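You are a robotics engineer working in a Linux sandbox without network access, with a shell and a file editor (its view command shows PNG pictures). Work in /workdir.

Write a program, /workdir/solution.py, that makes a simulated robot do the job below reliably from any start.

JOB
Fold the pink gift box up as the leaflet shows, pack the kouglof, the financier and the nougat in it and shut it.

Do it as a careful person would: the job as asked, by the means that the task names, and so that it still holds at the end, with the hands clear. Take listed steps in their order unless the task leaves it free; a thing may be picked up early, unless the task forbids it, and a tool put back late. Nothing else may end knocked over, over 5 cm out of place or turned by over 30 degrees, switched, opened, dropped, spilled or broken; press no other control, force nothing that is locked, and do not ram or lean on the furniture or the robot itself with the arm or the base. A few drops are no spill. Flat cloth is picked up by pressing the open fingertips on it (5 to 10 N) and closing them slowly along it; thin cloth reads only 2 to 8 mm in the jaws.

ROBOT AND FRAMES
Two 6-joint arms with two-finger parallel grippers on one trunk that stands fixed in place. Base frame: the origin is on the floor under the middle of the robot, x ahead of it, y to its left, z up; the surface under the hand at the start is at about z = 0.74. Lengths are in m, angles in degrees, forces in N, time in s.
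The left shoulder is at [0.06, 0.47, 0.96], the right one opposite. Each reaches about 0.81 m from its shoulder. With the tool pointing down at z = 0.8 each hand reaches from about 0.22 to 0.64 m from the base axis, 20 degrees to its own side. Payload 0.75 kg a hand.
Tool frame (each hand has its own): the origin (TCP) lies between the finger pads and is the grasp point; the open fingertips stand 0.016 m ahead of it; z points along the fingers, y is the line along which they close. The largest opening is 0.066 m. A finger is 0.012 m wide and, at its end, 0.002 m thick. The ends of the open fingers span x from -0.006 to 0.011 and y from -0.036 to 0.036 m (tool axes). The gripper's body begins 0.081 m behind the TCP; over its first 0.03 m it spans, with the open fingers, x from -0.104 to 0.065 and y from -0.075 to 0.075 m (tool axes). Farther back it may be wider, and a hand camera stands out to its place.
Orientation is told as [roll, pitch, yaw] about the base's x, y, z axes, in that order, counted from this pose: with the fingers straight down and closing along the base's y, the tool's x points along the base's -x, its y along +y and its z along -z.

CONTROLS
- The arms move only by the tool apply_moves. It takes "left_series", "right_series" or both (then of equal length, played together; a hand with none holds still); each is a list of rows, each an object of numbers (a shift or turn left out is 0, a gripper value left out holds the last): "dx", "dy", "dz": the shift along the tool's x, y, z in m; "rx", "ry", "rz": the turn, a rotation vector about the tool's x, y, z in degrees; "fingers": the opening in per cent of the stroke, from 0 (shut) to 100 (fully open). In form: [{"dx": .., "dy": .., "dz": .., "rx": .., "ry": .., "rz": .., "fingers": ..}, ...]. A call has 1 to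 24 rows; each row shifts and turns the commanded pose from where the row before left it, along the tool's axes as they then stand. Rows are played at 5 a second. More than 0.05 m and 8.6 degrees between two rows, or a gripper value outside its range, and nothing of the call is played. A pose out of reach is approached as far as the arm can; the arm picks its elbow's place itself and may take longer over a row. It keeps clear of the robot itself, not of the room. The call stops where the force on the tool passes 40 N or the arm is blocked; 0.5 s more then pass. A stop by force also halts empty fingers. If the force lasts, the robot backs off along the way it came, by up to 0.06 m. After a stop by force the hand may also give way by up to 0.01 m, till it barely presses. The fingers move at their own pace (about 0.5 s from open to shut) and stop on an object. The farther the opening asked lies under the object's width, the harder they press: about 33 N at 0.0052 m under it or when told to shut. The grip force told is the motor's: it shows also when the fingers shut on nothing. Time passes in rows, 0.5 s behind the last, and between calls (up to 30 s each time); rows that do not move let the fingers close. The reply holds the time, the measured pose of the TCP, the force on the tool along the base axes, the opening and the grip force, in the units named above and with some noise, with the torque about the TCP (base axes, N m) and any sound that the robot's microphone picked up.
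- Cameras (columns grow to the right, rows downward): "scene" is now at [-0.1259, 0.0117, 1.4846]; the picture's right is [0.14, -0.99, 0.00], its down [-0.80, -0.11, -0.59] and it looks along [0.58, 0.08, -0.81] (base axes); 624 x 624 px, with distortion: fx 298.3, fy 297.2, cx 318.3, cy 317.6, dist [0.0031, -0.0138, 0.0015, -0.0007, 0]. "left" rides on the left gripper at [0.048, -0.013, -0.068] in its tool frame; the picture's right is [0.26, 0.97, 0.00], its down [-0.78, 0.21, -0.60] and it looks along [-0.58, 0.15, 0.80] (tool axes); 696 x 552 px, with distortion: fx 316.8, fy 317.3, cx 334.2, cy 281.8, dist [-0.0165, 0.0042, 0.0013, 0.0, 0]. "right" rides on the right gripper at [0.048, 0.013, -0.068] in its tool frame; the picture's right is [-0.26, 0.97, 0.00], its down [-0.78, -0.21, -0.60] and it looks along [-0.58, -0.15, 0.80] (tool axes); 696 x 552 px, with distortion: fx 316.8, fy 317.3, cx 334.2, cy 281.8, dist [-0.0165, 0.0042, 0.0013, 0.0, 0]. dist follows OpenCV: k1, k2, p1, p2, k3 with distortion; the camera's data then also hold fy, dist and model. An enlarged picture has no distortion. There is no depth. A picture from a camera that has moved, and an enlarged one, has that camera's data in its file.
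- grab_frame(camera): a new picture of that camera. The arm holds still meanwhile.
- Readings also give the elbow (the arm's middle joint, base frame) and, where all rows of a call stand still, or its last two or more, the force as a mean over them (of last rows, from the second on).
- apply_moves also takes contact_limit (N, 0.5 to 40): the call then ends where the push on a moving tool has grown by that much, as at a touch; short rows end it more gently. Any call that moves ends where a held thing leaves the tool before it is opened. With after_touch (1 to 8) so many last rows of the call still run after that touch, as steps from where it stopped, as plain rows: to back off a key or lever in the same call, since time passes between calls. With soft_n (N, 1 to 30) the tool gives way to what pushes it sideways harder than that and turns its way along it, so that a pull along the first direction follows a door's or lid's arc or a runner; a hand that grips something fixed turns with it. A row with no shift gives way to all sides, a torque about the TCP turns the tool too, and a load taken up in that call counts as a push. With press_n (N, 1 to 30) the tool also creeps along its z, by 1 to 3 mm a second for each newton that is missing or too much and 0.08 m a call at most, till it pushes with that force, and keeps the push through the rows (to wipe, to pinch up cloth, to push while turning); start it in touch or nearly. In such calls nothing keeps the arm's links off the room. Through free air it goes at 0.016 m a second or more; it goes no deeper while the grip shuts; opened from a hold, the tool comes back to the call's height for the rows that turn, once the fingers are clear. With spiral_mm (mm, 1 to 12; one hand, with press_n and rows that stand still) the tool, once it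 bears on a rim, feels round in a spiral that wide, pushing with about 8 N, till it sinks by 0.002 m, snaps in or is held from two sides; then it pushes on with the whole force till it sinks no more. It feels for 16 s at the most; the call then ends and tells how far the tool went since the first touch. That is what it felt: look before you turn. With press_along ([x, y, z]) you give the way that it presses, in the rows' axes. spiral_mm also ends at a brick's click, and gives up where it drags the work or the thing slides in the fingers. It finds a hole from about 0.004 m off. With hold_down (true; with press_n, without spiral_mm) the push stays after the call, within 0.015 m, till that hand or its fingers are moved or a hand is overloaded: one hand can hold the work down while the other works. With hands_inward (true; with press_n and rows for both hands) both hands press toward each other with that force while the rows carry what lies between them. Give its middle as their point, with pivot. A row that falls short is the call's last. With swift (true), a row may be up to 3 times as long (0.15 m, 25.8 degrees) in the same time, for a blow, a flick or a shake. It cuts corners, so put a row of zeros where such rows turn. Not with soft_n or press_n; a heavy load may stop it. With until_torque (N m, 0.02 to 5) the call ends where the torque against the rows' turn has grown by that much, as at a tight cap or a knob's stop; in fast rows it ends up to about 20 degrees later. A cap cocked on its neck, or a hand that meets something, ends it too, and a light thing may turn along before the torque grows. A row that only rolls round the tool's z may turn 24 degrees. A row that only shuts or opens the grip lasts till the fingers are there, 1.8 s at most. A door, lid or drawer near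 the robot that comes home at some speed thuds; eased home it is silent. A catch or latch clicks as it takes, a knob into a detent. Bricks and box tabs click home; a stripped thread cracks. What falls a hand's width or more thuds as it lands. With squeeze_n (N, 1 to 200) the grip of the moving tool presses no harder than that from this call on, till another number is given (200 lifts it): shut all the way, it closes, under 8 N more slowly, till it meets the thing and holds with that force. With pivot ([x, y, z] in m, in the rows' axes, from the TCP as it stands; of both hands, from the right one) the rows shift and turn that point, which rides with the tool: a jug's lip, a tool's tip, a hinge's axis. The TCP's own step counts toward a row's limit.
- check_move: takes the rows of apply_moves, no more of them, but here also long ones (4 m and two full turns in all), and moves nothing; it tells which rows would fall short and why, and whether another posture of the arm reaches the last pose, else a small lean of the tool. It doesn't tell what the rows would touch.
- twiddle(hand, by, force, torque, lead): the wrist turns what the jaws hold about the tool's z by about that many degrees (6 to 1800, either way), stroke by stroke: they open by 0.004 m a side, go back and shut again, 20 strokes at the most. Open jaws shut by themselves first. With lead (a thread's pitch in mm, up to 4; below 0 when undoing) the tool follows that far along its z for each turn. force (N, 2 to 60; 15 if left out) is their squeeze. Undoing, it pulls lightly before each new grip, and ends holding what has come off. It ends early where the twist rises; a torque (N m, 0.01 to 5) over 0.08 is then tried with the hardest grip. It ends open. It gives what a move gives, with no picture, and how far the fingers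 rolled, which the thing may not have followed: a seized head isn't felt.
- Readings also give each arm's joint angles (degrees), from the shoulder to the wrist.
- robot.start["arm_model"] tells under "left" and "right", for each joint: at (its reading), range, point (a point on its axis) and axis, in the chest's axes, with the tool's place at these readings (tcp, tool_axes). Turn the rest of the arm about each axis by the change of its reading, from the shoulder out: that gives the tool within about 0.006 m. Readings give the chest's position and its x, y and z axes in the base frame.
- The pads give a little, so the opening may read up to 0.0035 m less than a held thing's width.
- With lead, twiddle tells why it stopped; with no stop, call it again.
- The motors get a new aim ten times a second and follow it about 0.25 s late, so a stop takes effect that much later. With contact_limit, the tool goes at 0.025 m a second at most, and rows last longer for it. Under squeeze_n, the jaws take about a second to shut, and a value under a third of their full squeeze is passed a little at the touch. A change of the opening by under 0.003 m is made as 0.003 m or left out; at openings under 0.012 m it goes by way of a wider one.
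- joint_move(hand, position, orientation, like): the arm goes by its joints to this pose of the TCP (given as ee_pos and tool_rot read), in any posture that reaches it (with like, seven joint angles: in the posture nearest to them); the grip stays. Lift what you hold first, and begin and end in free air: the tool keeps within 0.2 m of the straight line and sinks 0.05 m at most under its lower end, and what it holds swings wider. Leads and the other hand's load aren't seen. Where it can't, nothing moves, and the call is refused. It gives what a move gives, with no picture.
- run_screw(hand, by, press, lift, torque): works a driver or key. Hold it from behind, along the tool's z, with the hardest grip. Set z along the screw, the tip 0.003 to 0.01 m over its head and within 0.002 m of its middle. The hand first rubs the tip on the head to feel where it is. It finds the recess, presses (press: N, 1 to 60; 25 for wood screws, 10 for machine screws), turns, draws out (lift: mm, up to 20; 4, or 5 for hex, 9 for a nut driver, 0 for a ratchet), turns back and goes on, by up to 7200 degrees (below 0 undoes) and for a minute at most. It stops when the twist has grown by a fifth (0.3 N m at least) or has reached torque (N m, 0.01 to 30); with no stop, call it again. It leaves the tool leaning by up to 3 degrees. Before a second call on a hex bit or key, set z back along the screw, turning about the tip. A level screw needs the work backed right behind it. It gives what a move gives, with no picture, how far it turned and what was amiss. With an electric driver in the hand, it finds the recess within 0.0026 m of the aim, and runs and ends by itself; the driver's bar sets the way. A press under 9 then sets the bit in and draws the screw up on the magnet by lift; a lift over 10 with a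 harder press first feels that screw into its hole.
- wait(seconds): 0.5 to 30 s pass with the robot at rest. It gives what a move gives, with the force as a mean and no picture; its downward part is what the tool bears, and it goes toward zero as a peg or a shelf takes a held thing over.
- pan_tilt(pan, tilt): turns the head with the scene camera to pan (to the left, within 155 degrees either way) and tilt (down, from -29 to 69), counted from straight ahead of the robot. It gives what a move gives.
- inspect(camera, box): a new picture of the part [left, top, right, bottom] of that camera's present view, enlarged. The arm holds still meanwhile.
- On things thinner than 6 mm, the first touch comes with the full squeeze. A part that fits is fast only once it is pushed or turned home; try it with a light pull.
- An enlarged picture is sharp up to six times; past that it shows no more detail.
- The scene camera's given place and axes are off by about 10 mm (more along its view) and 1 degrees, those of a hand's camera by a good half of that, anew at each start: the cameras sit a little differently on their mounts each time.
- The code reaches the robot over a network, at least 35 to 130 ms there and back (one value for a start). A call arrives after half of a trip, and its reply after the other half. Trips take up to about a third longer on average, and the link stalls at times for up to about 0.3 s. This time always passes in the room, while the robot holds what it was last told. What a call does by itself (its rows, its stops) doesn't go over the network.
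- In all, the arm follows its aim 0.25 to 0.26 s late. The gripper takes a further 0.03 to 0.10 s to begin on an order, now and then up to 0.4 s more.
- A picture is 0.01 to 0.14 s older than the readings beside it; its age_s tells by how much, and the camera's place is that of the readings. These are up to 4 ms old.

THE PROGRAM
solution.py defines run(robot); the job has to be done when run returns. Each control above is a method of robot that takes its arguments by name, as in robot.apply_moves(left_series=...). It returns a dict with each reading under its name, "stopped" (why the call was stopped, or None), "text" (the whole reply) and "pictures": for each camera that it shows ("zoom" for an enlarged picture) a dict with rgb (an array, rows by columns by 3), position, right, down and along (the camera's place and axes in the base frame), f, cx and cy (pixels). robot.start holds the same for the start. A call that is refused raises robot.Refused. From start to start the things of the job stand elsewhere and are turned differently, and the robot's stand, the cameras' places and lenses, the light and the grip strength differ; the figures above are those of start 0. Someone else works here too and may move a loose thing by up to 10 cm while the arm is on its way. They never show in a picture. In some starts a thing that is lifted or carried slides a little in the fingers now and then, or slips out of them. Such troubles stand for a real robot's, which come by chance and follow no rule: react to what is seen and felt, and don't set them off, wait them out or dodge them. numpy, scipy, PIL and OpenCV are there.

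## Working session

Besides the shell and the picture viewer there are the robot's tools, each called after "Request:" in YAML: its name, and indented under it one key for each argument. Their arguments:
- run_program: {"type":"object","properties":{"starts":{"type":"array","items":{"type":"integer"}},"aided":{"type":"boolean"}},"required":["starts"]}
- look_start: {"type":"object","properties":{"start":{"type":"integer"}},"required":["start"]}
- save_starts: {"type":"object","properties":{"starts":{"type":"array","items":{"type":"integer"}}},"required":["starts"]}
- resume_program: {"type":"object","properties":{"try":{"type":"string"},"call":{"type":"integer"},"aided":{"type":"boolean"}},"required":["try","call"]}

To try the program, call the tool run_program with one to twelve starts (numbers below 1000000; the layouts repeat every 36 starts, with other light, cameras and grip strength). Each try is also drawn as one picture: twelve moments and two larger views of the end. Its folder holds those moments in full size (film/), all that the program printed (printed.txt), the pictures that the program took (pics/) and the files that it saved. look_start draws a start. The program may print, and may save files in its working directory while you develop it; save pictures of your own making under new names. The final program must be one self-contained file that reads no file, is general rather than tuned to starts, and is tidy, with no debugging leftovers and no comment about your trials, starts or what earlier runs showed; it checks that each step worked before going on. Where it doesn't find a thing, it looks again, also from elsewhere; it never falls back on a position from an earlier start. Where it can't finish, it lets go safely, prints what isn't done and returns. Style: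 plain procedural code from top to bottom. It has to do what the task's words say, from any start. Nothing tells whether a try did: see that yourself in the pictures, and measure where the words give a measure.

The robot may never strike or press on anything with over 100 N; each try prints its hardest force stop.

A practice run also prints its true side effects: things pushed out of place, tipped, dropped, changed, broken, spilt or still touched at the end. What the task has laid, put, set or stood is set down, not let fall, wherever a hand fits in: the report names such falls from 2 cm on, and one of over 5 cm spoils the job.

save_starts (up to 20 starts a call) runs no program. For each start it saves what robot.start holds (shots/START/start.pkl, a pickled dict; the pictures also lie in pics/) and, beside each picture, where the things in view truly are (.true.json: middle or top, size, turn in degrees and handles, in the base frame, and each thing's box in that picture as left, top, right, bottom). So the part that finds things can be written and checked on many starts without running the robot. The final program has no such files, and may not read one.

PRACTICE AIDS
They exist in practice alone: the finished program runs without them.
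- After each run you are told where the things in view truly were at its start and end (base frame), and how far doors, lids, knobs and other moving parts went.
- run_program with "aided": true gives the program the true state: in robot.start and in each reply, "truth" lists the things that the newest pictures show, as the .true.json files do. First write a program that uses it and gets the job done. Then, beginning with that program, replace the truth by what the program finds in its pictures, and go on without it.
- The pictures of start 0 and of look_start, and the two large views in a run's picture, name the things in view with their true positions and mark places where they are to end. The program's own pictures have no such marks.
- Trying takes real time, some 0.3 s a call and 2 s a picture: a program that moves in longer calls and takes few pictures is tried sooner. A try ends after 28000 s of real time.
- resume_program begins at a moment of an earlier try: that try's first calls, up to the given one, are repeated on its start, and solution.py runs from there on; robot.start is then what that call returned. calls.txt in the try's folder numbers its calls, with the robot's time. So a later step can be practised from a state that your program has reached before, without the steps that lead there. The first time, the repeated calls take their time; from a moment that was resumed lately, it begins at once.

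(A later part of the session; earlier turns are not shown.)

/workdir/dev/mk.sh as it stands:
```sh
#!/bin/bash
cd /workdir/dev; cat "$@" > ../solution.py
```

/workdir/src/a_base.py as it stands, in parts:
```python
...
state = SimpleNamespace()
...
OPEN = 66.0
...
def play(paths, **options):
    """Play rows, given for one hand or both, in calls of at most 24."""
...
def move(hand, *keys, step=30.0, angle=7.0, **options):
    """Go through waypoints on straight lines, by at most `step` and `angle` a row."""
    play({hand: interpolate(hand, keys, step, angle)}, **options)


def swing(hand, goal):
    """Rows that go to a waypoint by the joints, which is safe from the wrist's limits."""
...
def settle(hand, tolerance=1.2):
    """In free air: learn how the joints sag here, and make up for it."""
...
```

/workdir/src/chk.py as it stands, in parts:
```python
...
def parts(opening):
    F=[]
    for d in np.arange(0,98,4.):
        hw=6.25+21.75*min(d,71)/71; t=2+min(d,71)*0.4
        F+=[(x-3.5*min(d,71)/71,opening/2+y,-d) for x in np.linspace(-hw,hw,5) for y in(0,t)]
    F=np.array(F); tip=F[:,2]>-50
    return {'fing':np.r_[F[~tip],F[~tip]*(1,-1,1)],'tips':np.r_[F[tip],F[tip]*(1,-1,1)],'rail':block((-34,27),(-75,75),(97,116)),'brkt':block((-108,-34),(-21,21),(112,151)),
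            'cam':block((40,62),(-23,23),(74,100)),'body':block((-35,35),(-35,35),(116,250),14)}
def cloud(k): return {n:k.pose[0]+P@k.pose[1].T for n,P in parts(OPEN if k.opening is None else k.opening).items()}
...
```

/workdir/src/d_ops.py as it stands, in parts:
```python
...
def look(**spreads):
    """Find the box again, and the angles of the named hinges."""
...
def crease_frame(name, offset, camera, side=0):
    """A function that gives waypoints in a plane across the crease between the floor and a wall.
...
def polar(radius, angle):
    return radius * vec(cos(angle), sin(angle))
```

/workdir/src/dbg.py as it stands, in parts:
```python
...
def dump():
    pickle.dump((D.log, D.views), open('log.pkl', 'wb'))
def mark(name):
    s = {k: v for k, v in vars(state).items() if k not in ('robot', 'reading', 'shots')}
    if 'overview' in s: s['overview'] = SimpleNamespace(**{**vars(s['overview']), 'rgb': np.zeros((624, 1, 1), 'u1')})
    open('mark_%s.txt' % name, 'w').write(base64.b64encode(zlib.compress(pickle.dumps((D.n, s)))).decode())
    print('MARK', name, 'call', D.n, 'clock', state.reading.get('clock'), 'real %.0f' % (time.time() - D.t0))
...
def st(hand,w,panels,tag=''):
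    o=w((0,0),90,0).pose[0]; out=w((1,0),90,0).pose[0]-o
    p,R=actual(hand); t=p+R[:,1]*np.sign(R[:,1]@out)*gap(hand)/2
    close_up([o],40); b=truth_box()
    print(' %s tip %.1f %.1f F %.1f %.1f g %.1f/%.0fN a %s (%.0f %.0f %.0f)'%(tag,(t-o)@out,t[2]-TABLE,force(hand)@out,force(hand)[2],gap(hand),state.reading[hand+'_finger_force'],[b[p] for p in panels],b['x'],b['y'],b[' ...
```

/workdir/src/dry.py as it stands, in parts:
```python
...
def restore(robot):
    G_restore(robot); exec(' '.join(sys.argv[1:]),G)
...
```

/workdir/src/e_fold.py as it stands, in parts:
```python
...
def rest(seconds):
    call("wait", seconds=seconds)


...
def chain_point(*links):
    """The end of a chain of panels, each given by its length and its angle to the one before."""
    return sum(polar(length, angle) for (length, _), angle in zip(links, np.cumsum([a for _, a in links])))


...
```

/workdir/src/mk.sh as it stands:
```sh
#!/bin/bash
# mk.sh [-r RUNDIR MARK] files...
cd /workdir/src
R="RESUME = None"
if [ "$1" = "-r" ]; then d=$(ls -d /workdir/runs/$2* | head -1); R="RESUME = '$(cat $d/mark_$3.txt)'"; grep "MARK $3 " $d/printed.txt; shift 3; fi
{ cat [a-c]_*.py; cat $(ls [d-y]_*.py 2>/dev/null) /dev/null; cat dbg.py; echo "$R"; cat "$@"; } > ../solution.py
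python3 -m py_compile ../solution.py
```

View /tmp/m.png

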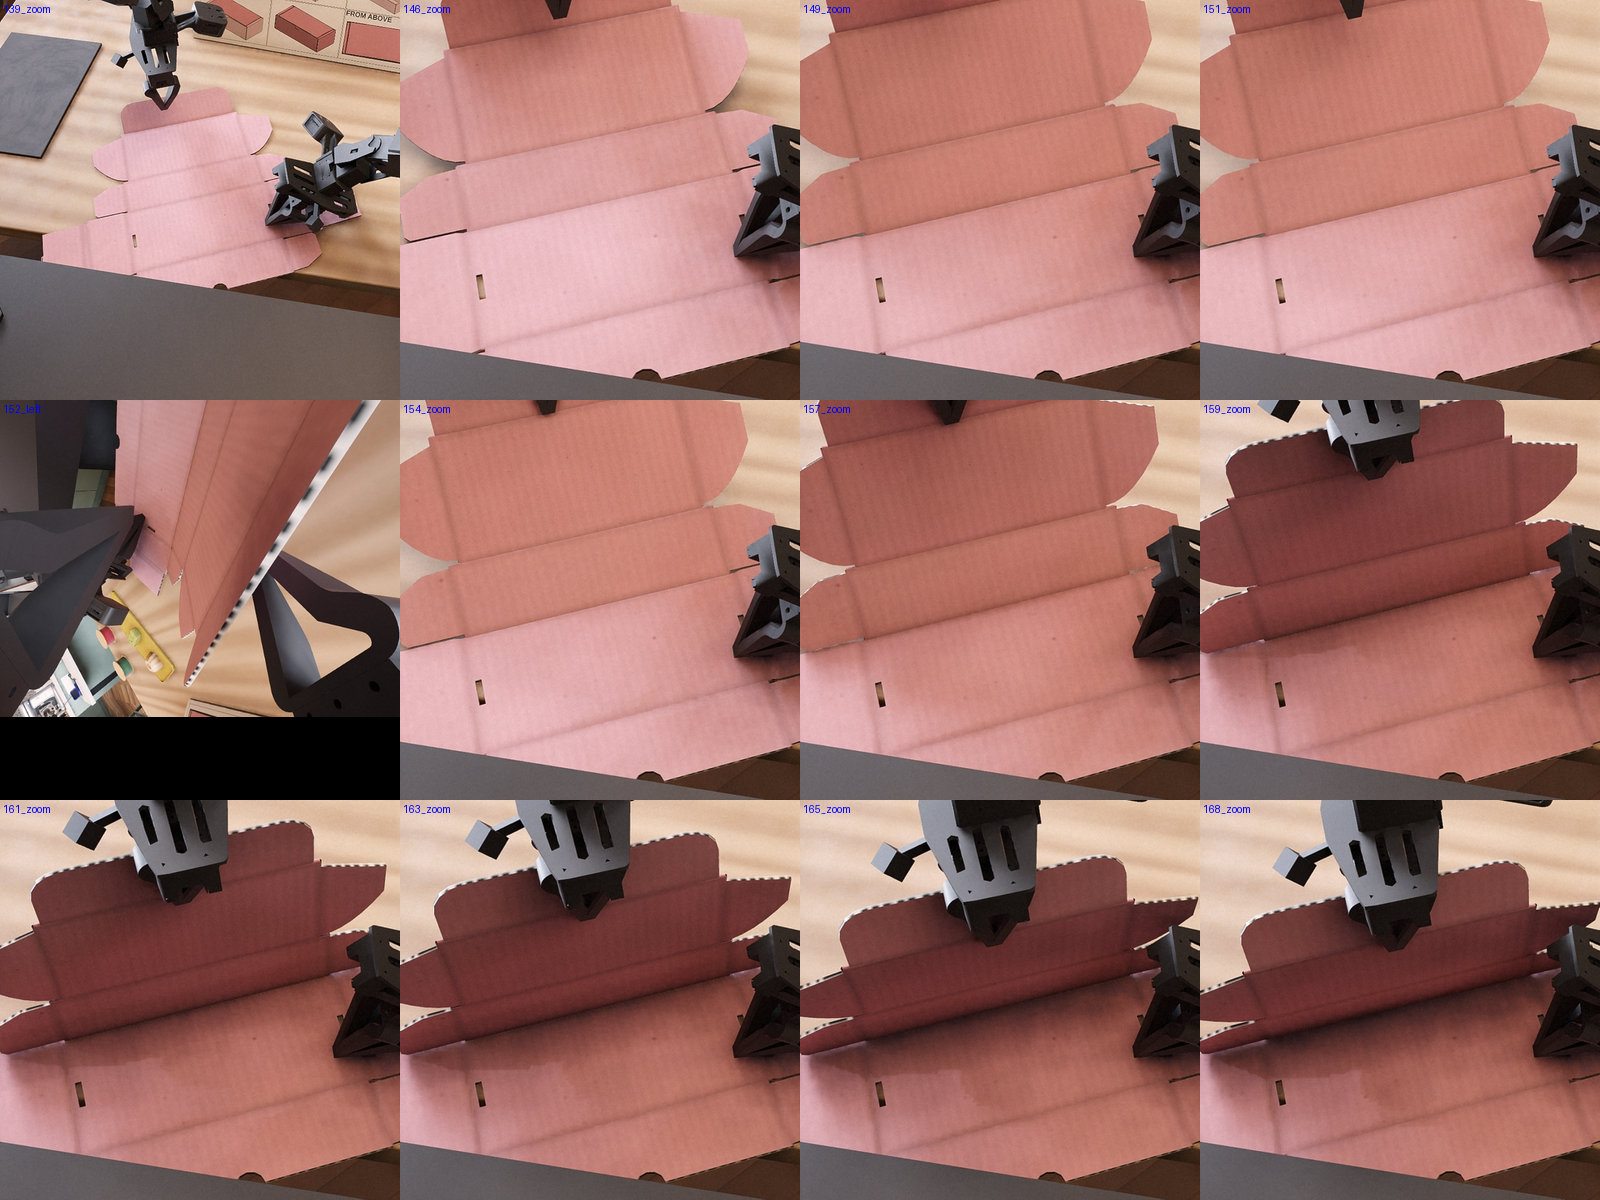

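```bash
cd /workdir/src; sed -i "s/'cam':block((40,62),(-23,23),(74,100))/'cam':block((28,66),(-23,23),(60,100))/" chk.py; cat > t11.py <<'E'
P3=['back','lid','flap']
def lid_key(w,back,lid,opening,tip=0,across=0,down=0,out=0):
    p=chain_point((57.8,back),(88+out,lid))+polar(1.5*tip,back+lid-90)
    return w(p,back+lid,opening,tip,polar(across,back+lid+90)-polar(down,back+lid))
def run(robot):
    try:
        restore(robot); hand='left'
        f0=state.box['flap']
        w=crease_frame('back',25,(1,0,0),-18)
        e=chain_point((157.5,0),(51.8,f0))
        move(hand,w((e[0]+10,70),78,OPEN,1)) if 0 else play({hand:swing(hand,w((e[0]+10,70),78,OPEN,1))})
        move(hand,w((e[0]+10,4),78,OPEN,1)); settle(hand)
        move(hand,w((e[0]+8,0),78,OPEN,1),w((e[0]-4,0),78,OPEN,1,(-2,0)),step=4)
        def hooked(s):
            el=78-25*s
            return w(chain_point((57.8,30*s),(99.7,17*s),(51.8,f0+10*min(1,2*s)))-polar(e[1]+6*s,el),el,OPEN,1,(-2,0.5))
        move(hand,*[hooked(s/20) for s in range(1,21)]); st(hand,w,P3,'hooked')
        move(hand,lid_key(w,32,16,OPEN,1,1,0,30),lid_key(w,32,16,OPEN,1,2,3),step=8); st(hand,w,P3,'deep')
        move(hand,lid_key(w,32,16,0,1,2,3),*[lid_key(w,32,16,0,0,2,3)]*5); st(hand,w,P3,'shut'); mark('g')
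        move(hand,*[lid_key(w,b,l,0,0,f) for b,l,f in((60,14,3),(80,12,4),(100,10,5))],step=10,angle=4); rest(7); st(hand,w,P3,'first')
        move(hand,*[lid_key(w,b,l,0,0,f,d) for b,l,f,d in((75,0,1,0),(56,-8,0,2),(64,-20,1,6))],step=10,angle=4); st(hand,w,P3,'knee')
        for b,l,d in((80,-32,9),(100,-42,12),(120,-50,13),(137,-54,14)):
            move(hand,lid_key(w,b,l,0,0,1,d),step=5,angle=3); st(hand,w,P3,(b,l))
        rest(8); st(hand,w,P3,'held')
        move(hand,lid_key(w,120,-48,0,0,0,8),lid_key(w,100,-38,0,0,0,4),lid_key(w,80,-29,0),step=10); st(hand,w,P3,'back')
        move(hand,lid_key(w,80,-29,OPEN),lid_key(w,80,-29,OPEN,out=85)); look(); mark('back')
    except Trouble as e: print('TROUBLE',e)
    finally: dump()
E
./mk.sh -r 041 s t11.py; python3 dry.py
```

```text
MARK s call 113 clock 173.3 real 162

run:898 l: joint -5 [ 50.   5. 121. -19.  34. 177.] [354. 182. 884.];
run:899 l: joint -5 [ 50.   5. 121. -19.  34. 177.] [353. 181. 883.];
```

Request:
resume_program:
  try: "041_start8"
  call: 113
  aided: true

```text
start 8: the program ran to its end; ended at 194 s after 12 calls; force stops 0; side effects: wj parcel is still touched; wj parcel lid is still touched; wj parcel flap is still touched; picture: runs/042_start8/film.png
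truly, at the start (base frame, m): pink gift box middle [0.377, 0.146, 0.741], turned -91.0 degrees; kouglof middle [0.586, -0.151, 0.755], turned 110.0 degrees; pink gift box inside top [0.381, 0.146, 0.743], turned -91.0 degrees; financier middle [0.51, -0.178, 0.753], turned 110.0 degrees; nougat middle [0.435, -0.205, 0.754], turned 110.0 degrees; pink gift box front wall middle [0.297, 0.148, 0.741], turned to 0.0 degrees (shut 90.0, open 0.0); pink gift box right front ear middle [0.295, 0.021, 0.741], turned to -0.0 degrees (shut 90.0, open 0.0); pink gift box back wall middle [0.458, 0.145, 0.741], turned to -0.0 degrees (shut 90.0, open 0.0); pink gift box left front ear middle [0.3, 0.275, 0.741], turned to -0.0 degrees (shut 90.0, open 0.0); pink gift box right outer wall middle [0.374, 0.009, 0.741], turned to -0.0 degrees (shut 90.0, open 0.0); pink gift box right inner wall middle [0.373, -0.055, 0.741], turned to 0.0 degrees (shut 90.0, open 0.0); pink gift box left outer wall middle [0.38, 0.284, 0.741], turned to -0.0 degrees (shut 90.0, open 0.0); pink gift box right wall top middle [0.374, -0.023, 0.741], turned to -0.0 degrees (shut 90.0, open 0.0); pink gift box right back ear middle [0.454, 0.018, 0.741], turned to 0.0 degrees (shut 90.0, open 0.0); pink gift box left wall top middle [0.38, 0.316, 0.741], turned to -0.0 degrees (shut 90.0, open 0.0); pink gift box left back ear middle [0.458, 0.272, 0.741], turned to 0.0 degrees (shut 90.0, open 0.0)
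truly, at the end (base frame, m): pink gift box middle [0.316, 0.193, 0.741], turned -64.0 degrees; kouglof middle [0.586, -0.151, 0.755], turned 110.0 degrees; pink gift box inside top [0.32, 0.195, 0.743], turned -64.0 degrees; nougat middle [0.435, -0.205, 0.754], turned 110.0 degrees; pink gift box tuck flap middle [0.485, 0.275, 0.863], turned to 4.1 degrees (shut 90.0, open 0.0); pink gift box right outer wall middle [0.377, 0.07, 0.741], turned to 0.0 degrees (shut 90.0, open 0.0); pink gift box right front ear middle [0.301, 0.044, 0.742], turned to 0.0 degrees (shut 90.0, open 0.0); pink gift box lid middle [0.438, 0.253, 0.808], turned to 13.8 degrees (shut 90.0, open 0.0); pink gift box right wall top middle [0.391, 0.04, 0.742], turned to 0.4 degrees (shut 90.0, open 0.0); pink gift box right back ear middle [0.44, 0.111, 0.756], turned to 0.0 degrees (shut 90.0, open 0.0); pink gift box right inner wall middle [0.405, 0.012, 0.742], turned to -0.0 degrees (shut 90.0, open 0.0); pink gift box front wall middle [0.244, 0.158, 0.742], turned to 0.1 degrees (shut 90.0, open 0.0); pink gift box right lid wing middle [0.49, 0.147, 0.808], turned to 0.0 degrees (shut 90.0, open 0.0); pink gift box back wall middle [0.385, 0.227, 0.757], turned to 31.8 degrees (shut 90.0, open 0.0); pink gift box left lid wing middle [0.387, 0.359, 0.808], turned to 0.0 degrees (shut 90.0, open 0.0); pink gift box left back ear middle [0.328, 0.341, 0.756], turned to 0.0 degrees (shut 90.0, open 0.0)
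truly, parts that move: pink gift box front wall turns from 90 (shut) to 0 (open) degrees: 0 at the start, 0 to 0.1 on the way, 0.1 at the end; pink gift box right front ear turns from 90 (shut) to 0 (open) degrees: -0 at the start, -0 to -0 on the way, 0 at the end; pink gift box back wall turns from 90 (shut) to 0 (open) degrees: -0 at the start, -0 to 33 on the way, 31.8 at the end; pink gift box left front ear turns from 90 (shut) to 0 (open) degrees: -0 at the start, -0 to -0 on the way, -0 at the end; pink gift box right outer wall turns from 90 (shut) to 0 (open) degrees: -0 at the start, -0 to -0 on the way, 0 at the end; pink gift box right inner wall turns from 90 (shut) to 0 (open) degrees: 0 at the start, 0 to 0 on the way, -0 at the end; pink gift box left outer wall turns from 90 (shut) to 0 (open) degrees: -0 at the start, -0 to -0 on the way, 0 at the end; pink gift box right wall top turns from 90 (shut) to 0 (open) degrees: -0 at the start, -0 to 0.4 on the way, 0.4 at the end
 hooked tip 119.6 138.6 F 6.1 0.4 g 65.9/0N a [33.0, 15.3, 35.4] (317 193 -64)
 deep tip 120.4 103.0 F 9.7 3.4 g 65.9/0N a [31.2, 13.8, 24.3] (316 193 -64)
 shut tip 119.2 104.3 F 4.4 2.2 g 2.1/26N a [31.8, 13.8, 4.1] (316 193 -64)
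MARK g call 125 clock 193.9 real 116
TROUBLE the left arm does not reach [354. 182. 884.]
```

```bash
cd /workdir/src; ls -la; wc -l *.py; cat a_base.py
```

```text
total 144
drwxr-xr-x 2 agent agent  4096 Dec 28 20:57 .
drwxr-xr-x 9 agent agent  4096 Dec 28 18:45 ..
-rw-r--r-- 1 agent agent 10970 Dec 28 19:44 a_base.py
-rw-r--r-- 1 agent agent 12628 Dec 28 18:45 b_see.py
-rw-r--r-- 1 agent agent  5128 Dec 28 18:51 c_cal.py
-rw-r--r-- 1 agent agent  2488 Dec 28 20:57 chk.py
-rw-r--r-- 1 agent agent  4785 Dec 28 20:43 d_ops.py
-rw-r--r-- 1 agent agent  4029 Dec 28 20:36 dbg.py
-rw-r--r-- 1 agent agent  2239 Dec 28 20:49 dry.py
-rw-r--r-- 1 agent agent  2356 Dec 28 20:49 e_fold.py
-rwxr-xr-x 1 agent agent   378 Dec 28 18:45 mk.sh
-rw-r--r-- 1 agent agent   774 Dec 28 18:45 o1.py
-rw-r--r-- 1 agent agent  1439 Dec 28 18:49 o2.py
-rw-r--r-- 1 agent agent   776 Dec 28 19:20 o3.py
-rw-r--r-- 1 agent agent   631 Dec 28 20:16 o4.py
-rw-r--r-- 1 agent agent   634 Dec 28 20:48 o5.py
-rw-r--r-- 1 agent agent   301 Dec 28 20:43 o6.py
-rw-r--r-- 1 agent agent   179 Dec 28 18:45 off.py
-rw-r--r-- 1 agent agent  1071 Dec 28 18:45 t1.py
-rw-r--r-- 1 agent agent  1867 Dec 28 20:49 t10.py
-rw-r--r-- 1 agent agent  1871 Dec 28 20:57 t11.py
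-rw-r--r-- 1 agent agent  2620 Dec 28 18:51 t2.py
-rw-r--r-- 1 agent agent  1392 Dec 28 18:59 t3.py
-rw-r--r-- 1 agent agent  2877 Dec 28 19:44 t4.py
-rw-r--r-- 1 agent agent  2052 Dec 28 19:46 t5.py
-rw-r--r-- 1 agent agent  1684 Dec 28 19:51 t6.py
-rw-r--r-- 1 agent agent  1735 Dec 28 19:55 t7.py
-rw-r--r-- 1 agent agent   953 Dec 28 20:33 t8.py
-rw-r--r-- 1 agent agent  1785 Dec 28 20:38 t9.py
  279 a_base.py
  261 b_see.py
  111 c_cal.py
   36 chk.py
  114 d_ops.py
   59 dbg.py
   37 dry.py
   53 e_fold.py
   13 o1.py
   27 o2.py
   12 o3.py
    9 o4.py
    9 o5.py
    6 o6.py
    4 off.py
   17 t1.py
   34 t10.py
   28 t11.py
   39 t2.py
   25 t3.py
   45 t4.py
   35 t5.py
   27 t6.py
   29 t7.py
   17 t8.py
   29 t9.py
 1355 total
"""Fold the pink gift box, pack the three cakes in it and shut it.

Lengths are in mm, angles in degrees, forces in N.  A pose is a pair: the point
midway between the fingertips, and the tool's axes as the columns of a matrix.
The box frame has u to the right along the box, v toward the lid and z up.
"""
import itertools
import math
from types import SimpleNamespace

import cv2
import numpy as np
from scipy.optimize import least_squares
from scipy.spatial.transform import Rotation

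X, Y, Z = np.eye(3)
HANDS = {"left": 1, "right": -1}
TABLE = 740.0
CARD = 3.0

state = SimpleNamespace()


class Trouble(Exception):
    """A step did not go as planned."""


# ---------------------------------------------------------------- geometry

def vec(*values):
    return np.array(values, float)


def unit(v):
    return np.asarray(v, float) / np.linalg.norm(v)


def sin(angle):
    return math.sin(math.radians(angle))


def cos(angle):
    return math.cos(math.radians(angle))


def wrap(angle, period=360):
    return (angle + period / 2) % period - period / 2


def turn(axis, angle):
    """Rotation about a unit axis."""
    return cv2.Rodrigues(np.asarray(axis, float) * math.radians(angle))[0]


def rotation_vector(matrix):
    return Rotation.from_matrix(matrix).as_rotvec(degrees=True)


def tool_axes(shaft, closing):
    """Tool axes for a hand that stands along `shaft` from its tips and closes along `closing`."""
    z = -unit(shaft)
    y = unit(closing - z * (closing @ z))
    return np.column_stack([np.cross(y, z), y, z])


def direction(azimuth, tilt):
    """Unit vector that leans by `tilt` from the vertical toward `azimuth`."""
    return vec(sin(tilt) * cos(azimuth), sin(tilt) * sin(azimuth), cos(tilt))


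# ---------------------------------------------------------------- arm model

UPPER_ARM, ELBOW_SET, FOREARM = math.hypot(300, 60), math.degrees(math.atan2(60, 300)), 300.0
WRIST_TO_TIPS = vec(3.5, 0, 215.7)
TCP_TO_TIPS = vec(3.5, 0, 16)
FLANGE = np.array([[0, 0, 1.0], [0, 1, 0], [-1, 0, 0]])
TOOL_DOWN = np.diag([-1.0, 1, -1])
JOINT_LOW = vec(-170, -100, 8, -165, 8, -172)
JOINT_HIGH = vec(170, 68, 172, 165, 123, 172)
STIFFNESS = vec(1500, 5300, 3500, 1000, 1200, 500)  # N mm per degree
FRICTION = vec(0.2, 0.5, 0.4, 0.15, 0.1, 0.3)       # degrees by which a moving joint trails
OPEN = 66.0


def shoulder(hand):
    return vec(60, 470 * HANDS[hand], 960)


def chain(hand, q):
    """Pose of the tool, and a point on and the direction of each joint's axis."""
    side, base = HANDS[hand], shoulder(hand)
    waist = turn(Z, -side * q[0])
    elbow = base + waist @ turn(Y, q[1] + ELBOW_SET) @ Z * UPPER_ARM
    forearm = waist @ turn(Y, q[1] + q[2] - 90)
    wrist = elbow + forearm[:, 0] * FOREARM
    rolled = forearm @ turn(X, -side * q[3])
    bent = rolled @ turn(Y, q[4])
    axes = bent @ turn(X, -side * q[5]) @ FLANGE
    pivots = np.array([base, base, elbow, wrist, wrist, wrist])
    lines = np.array([-side * Z, waist[:, 1], waist[:, 1], -side * forearm[:, 0], rolled[:, 1], -side * bent[:, 0]])
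    return (wrist + axes @ WRIST_TO_TIPS, axes), pivots, lines


def forward(hand, q):
    return chain(hand, q)[0]


def inverse(hand, pose):
    """Joint angles for a pose; NaN where the arm is too short."""
    side = HANDS[hand]
    wrist = pose[0] - pose[1] @ WRIST_TO_TIPS - shoulder(hand)
    cosine = (wrist @ wrist - UPPER_ARM ** 2 - FOREARM ** 2) / (2 * UPPER_ARM * FOREARM)
    if cosine > 1:
        return np.full(6, np.nan)
    azimuth, bend = math.degrees(math.atan2(wrist[1], wrist[0])), math.degrees(math.acos(cosine))
    lean = math.degrees(math.atan2(math.hypot(*wrist[:2]), wrist[2])
                        - math.atan2(FOREARM * sin(bend), UPPER_ARM + FOREARM * cosine))
    m = (turn(Z, azimuth) @ turn(Y, lean + bend - 90)).T @ pose[1] @ FLANGE.T
    roll, pitch, spin = np.degrees([math.atan2(m[1, 0], -m[2, 0]), math.acos(np.clip(m[0, 0], -1, 1)),
                                    math.atan2(m[0, 1], m[0, 2])])
    return vec(-side * azimuth, lean - ELBOW_SET, bend + ELBOW_SET, -side * roll, pitch, -side * spin)


def reachable(hand, pose, margin=0.0):
    q = inverse(hand, pose) - state.arms[hand].offset
    return bool(np.all((q > JOINT_LOW + margin) & (q < JOINT_HIGH - margin)))


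# ---------------------------------------------------------------- motion

def call(name, **arguments):
    reply = getattr(state.robot, name)(**arguments)
    if "left_ee_pos" in reply:
        state.reading = reply
    return reply


def read_pose(hand):
    axes = Rotation.from_euler("xyz", state.reading[hand + "_tool_rot"], degrees=True).as_matrix() @ TOOL_DOWN
    return 1000 * np.array(state.reading[hand + "_ee_pos"]) + axes @ TCP_TO_TIPS, axes


def read_joints(hand):
    return inverse(hand, read_pose(hand))


def actual(hand):
    """Where the tool really is: the readings corrected by the calibration."""
    return forward(hand, read_joints(hand) + state.arms[hand].offset)


def force(hand):
    return np.array(state.reading[hand + "_ft_force"])


def gap(hand):
    return 1000 * state.reading[hand + "_finger_gap"]


def new_arm(hand):
    """offset: true minus read joint angles; sag: read minus commanded; way: each joint's last direction."""
    return SimpleNamespace(offset=np.zeros(6), sag=np.zeros(6), way=np.zeros(6), command=read_pose(hand),
                           aim=read_pose(hand), joints=read_joints(hand), push=np.zeros(3), opening=OPEN)


def key(point, axes, opening=None, push=(0, 0, 0)):
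    """A waypoint: a pose, the opening there, and the force that the tips are to exert there."""
    return SimpleNamespace(pose=(np.asarray(point, float), axes), opening=opening, push=np.asarray(push, float))


def between(a, b, share):
    twist = rotation_vector(a[1].T @ b[1])
    return a[0] + (b[0] - a[0]) * share, a[1] @ turn(twist, share)


def distance(a, b, step, angle):
    """The number of rows that it takes from pose a to pose b."""
    return max(np.linalg.norm(b[0] - a[0]) / step, np.linalg.norm(rotation_vector(a[1].T @ b[1])) / angle)


def interpolate(hand, keys, step, angle):
    arm = state.arms[hand]
    last, rows = key(*arm.aim, arm.opening, arm.push), []
    for k in keys:
        opening = last.opening if k.opening is None else k.opening
        count = max(1, math.ceil(max(distance(last.pose, k.pose, step, angle), abs(opening - last.opening) / 25,
                                     np.linalg.norm(k.push - last.push) / 5) - 1e-6))
        for share in np.arange(1, count + 1) / count:
            rows.append(key(*between(last.pose, k.pose, share), last.opening + (opening - last.opening) * share,
                            last.push + (k.push - last.push) * share))
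        last = rows[-1]
    return rows


def compensate(hand, row):
    """The pose to command so that the soft, sticky joints come to this row and exert its force."""
    arm = state.arms[hand]
    if not reachable(hand, row.pose):
        raise Trouble("the %s arm does not reach %s" % (hand, np.round(row.pose[0])))
    q = inverse(hand, row.pose)
    _, pivots, lines = chain(hand, q)
    give = np.cross(lines, row.pose[0] - pivots) @ row.push / STIFFNESS
    change = q - arm.joints + give - getattr(arm, "give", 0)
    arm.way = np.clip(arm.way + change / 0.06, -1, 1)
    arm.joints, arm.give, arm.aim, arm.push, arm.opening = q, give, row.pose, row.push, row.opening
    return forward(hand, q - arm.offset - arm.sag + arm.way * FRICTION + give)


def series(hand, poses, openings):
    arm, rows = state.arms[hand], []
    for (point, axes), opening in zip(poses, openings):
        start, frame = arm.command
        shift = frame.T @ (point - start - (axes - frame) @ TCP_TO_TIPS) / 1000
        values = [*shift, *rotation_vector(frame.T @ axes), np.clip(100 * opening / OPEN, 0, 100)]
        rows.append(dict(zip(("dx", "dy", "dz", "rx", "ry", "rz", "fingers"), map(float, values))))
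        arm.command = point, axes
    return rows


def resume_from_here(hand):
    arm = state.arms[hand]
    arm.command, arm.aim, arm.push, arm.give = read_pose(hand), actual(hand), np.zeros(3), 0
    arm.joints, arm.way = inverse(hand, arm.aim), np.zeros(6)


def play(paths, **options):
    """Play rows, given for one hand or both, in calls of at most 24."""
    count = max(map(len, paths.values()))
    poses, openings = {hand: [] for hand in paths}, {hand: [] for hand in paths}
    plan = {hand: [rows[min(i, len(rows) - 1)] for i in range(count)] for hand, rows in paths.items()}
    for hand, rows in plan.items():
        for row in rows:
            if not reachable(hand, row.pose):
                raise Trouble("the %s arm does not reach %s" % (hand, np.round(row.pose[0])))
    last = {hand: state.arms[hand].command for hand in paths}
    for i in range(count):
        goal = {hand: compensate(hand, plan[hand][i]) for hand in paths}
        parts = max(1, math.ceil(max(distance(last[hand], goal[hand], 46, 8.2) for hand in paths)))
        for hand, part in itertools.product(paths, range(1, parts + 1)):
            poses[hand].append(between(last[hand], goal[hand], part / parts))
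            openings[hand].append(plan[hand][i].opening)
        last = goal
    for first in range(0, max(map(len, poses.values())), 24):
        rows = {hand + "_series": series(hand, poses[hand][first:first + 24], openings[hand][first:first + 24])
                for hand in paths}
        stopped = call("apply_moves", **rows, **options)["stopped"]
        if stopped:
            for hand in paths:
                resume_from_here(hand)
            raise Trouble("a move was stopped: " + stopped)


def move(hand, *keys, step=30.0, angle=7.0, **options):
    """Go through waypoints on straight lines, by at most `step` and `angle` a row."""
    play({hand: interpolate(hand, keys, step, angle)}, **options)


def swing(hand, goal):
    """Rows that go to a waypoint by the joints, which is safe from the wrist's limits."""
    arm = state.arms[hand]
    if not reachable(hand, goal.pose):
        raise Trouble("the %s arm does not reach %s" % (hand, np.round(goal.pose[0])))
    start, end = inverse(hand, arm.aim), inverse(hand, goal.pose)
    probes = [forward(hand, start + (end - start) * share) for share in np.linspace(0, 1, 9)]
    count = max(1, math.ceil(8 * max(distance(a, b, 36, 7.2) for a, b in zip(probes, probes[1:]))))
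    opening = arm.opening if goal.opening is None else goal.opening
    return [key(*forward(hand, start + (end - start) * share), opening) for share in np.arange(1, count + 1) / count]


def settle(hand, tolerance=1.2):
    """In free air: learn how the joints sag here, and make up for it."""
    arm = state.arms[hand]
    for _ in range(3):
        if np.linalg.norm(actual(hand)[0] - arm.aim[0]) < tolerance:
            return
        reached = read_joints(hand) + arm.offset
        arm.sag = arm.sag + reached - arm.joints
        arm.joints = reached
        play({hand: [key(*arm.aim, arm.opening)] * 2})
```

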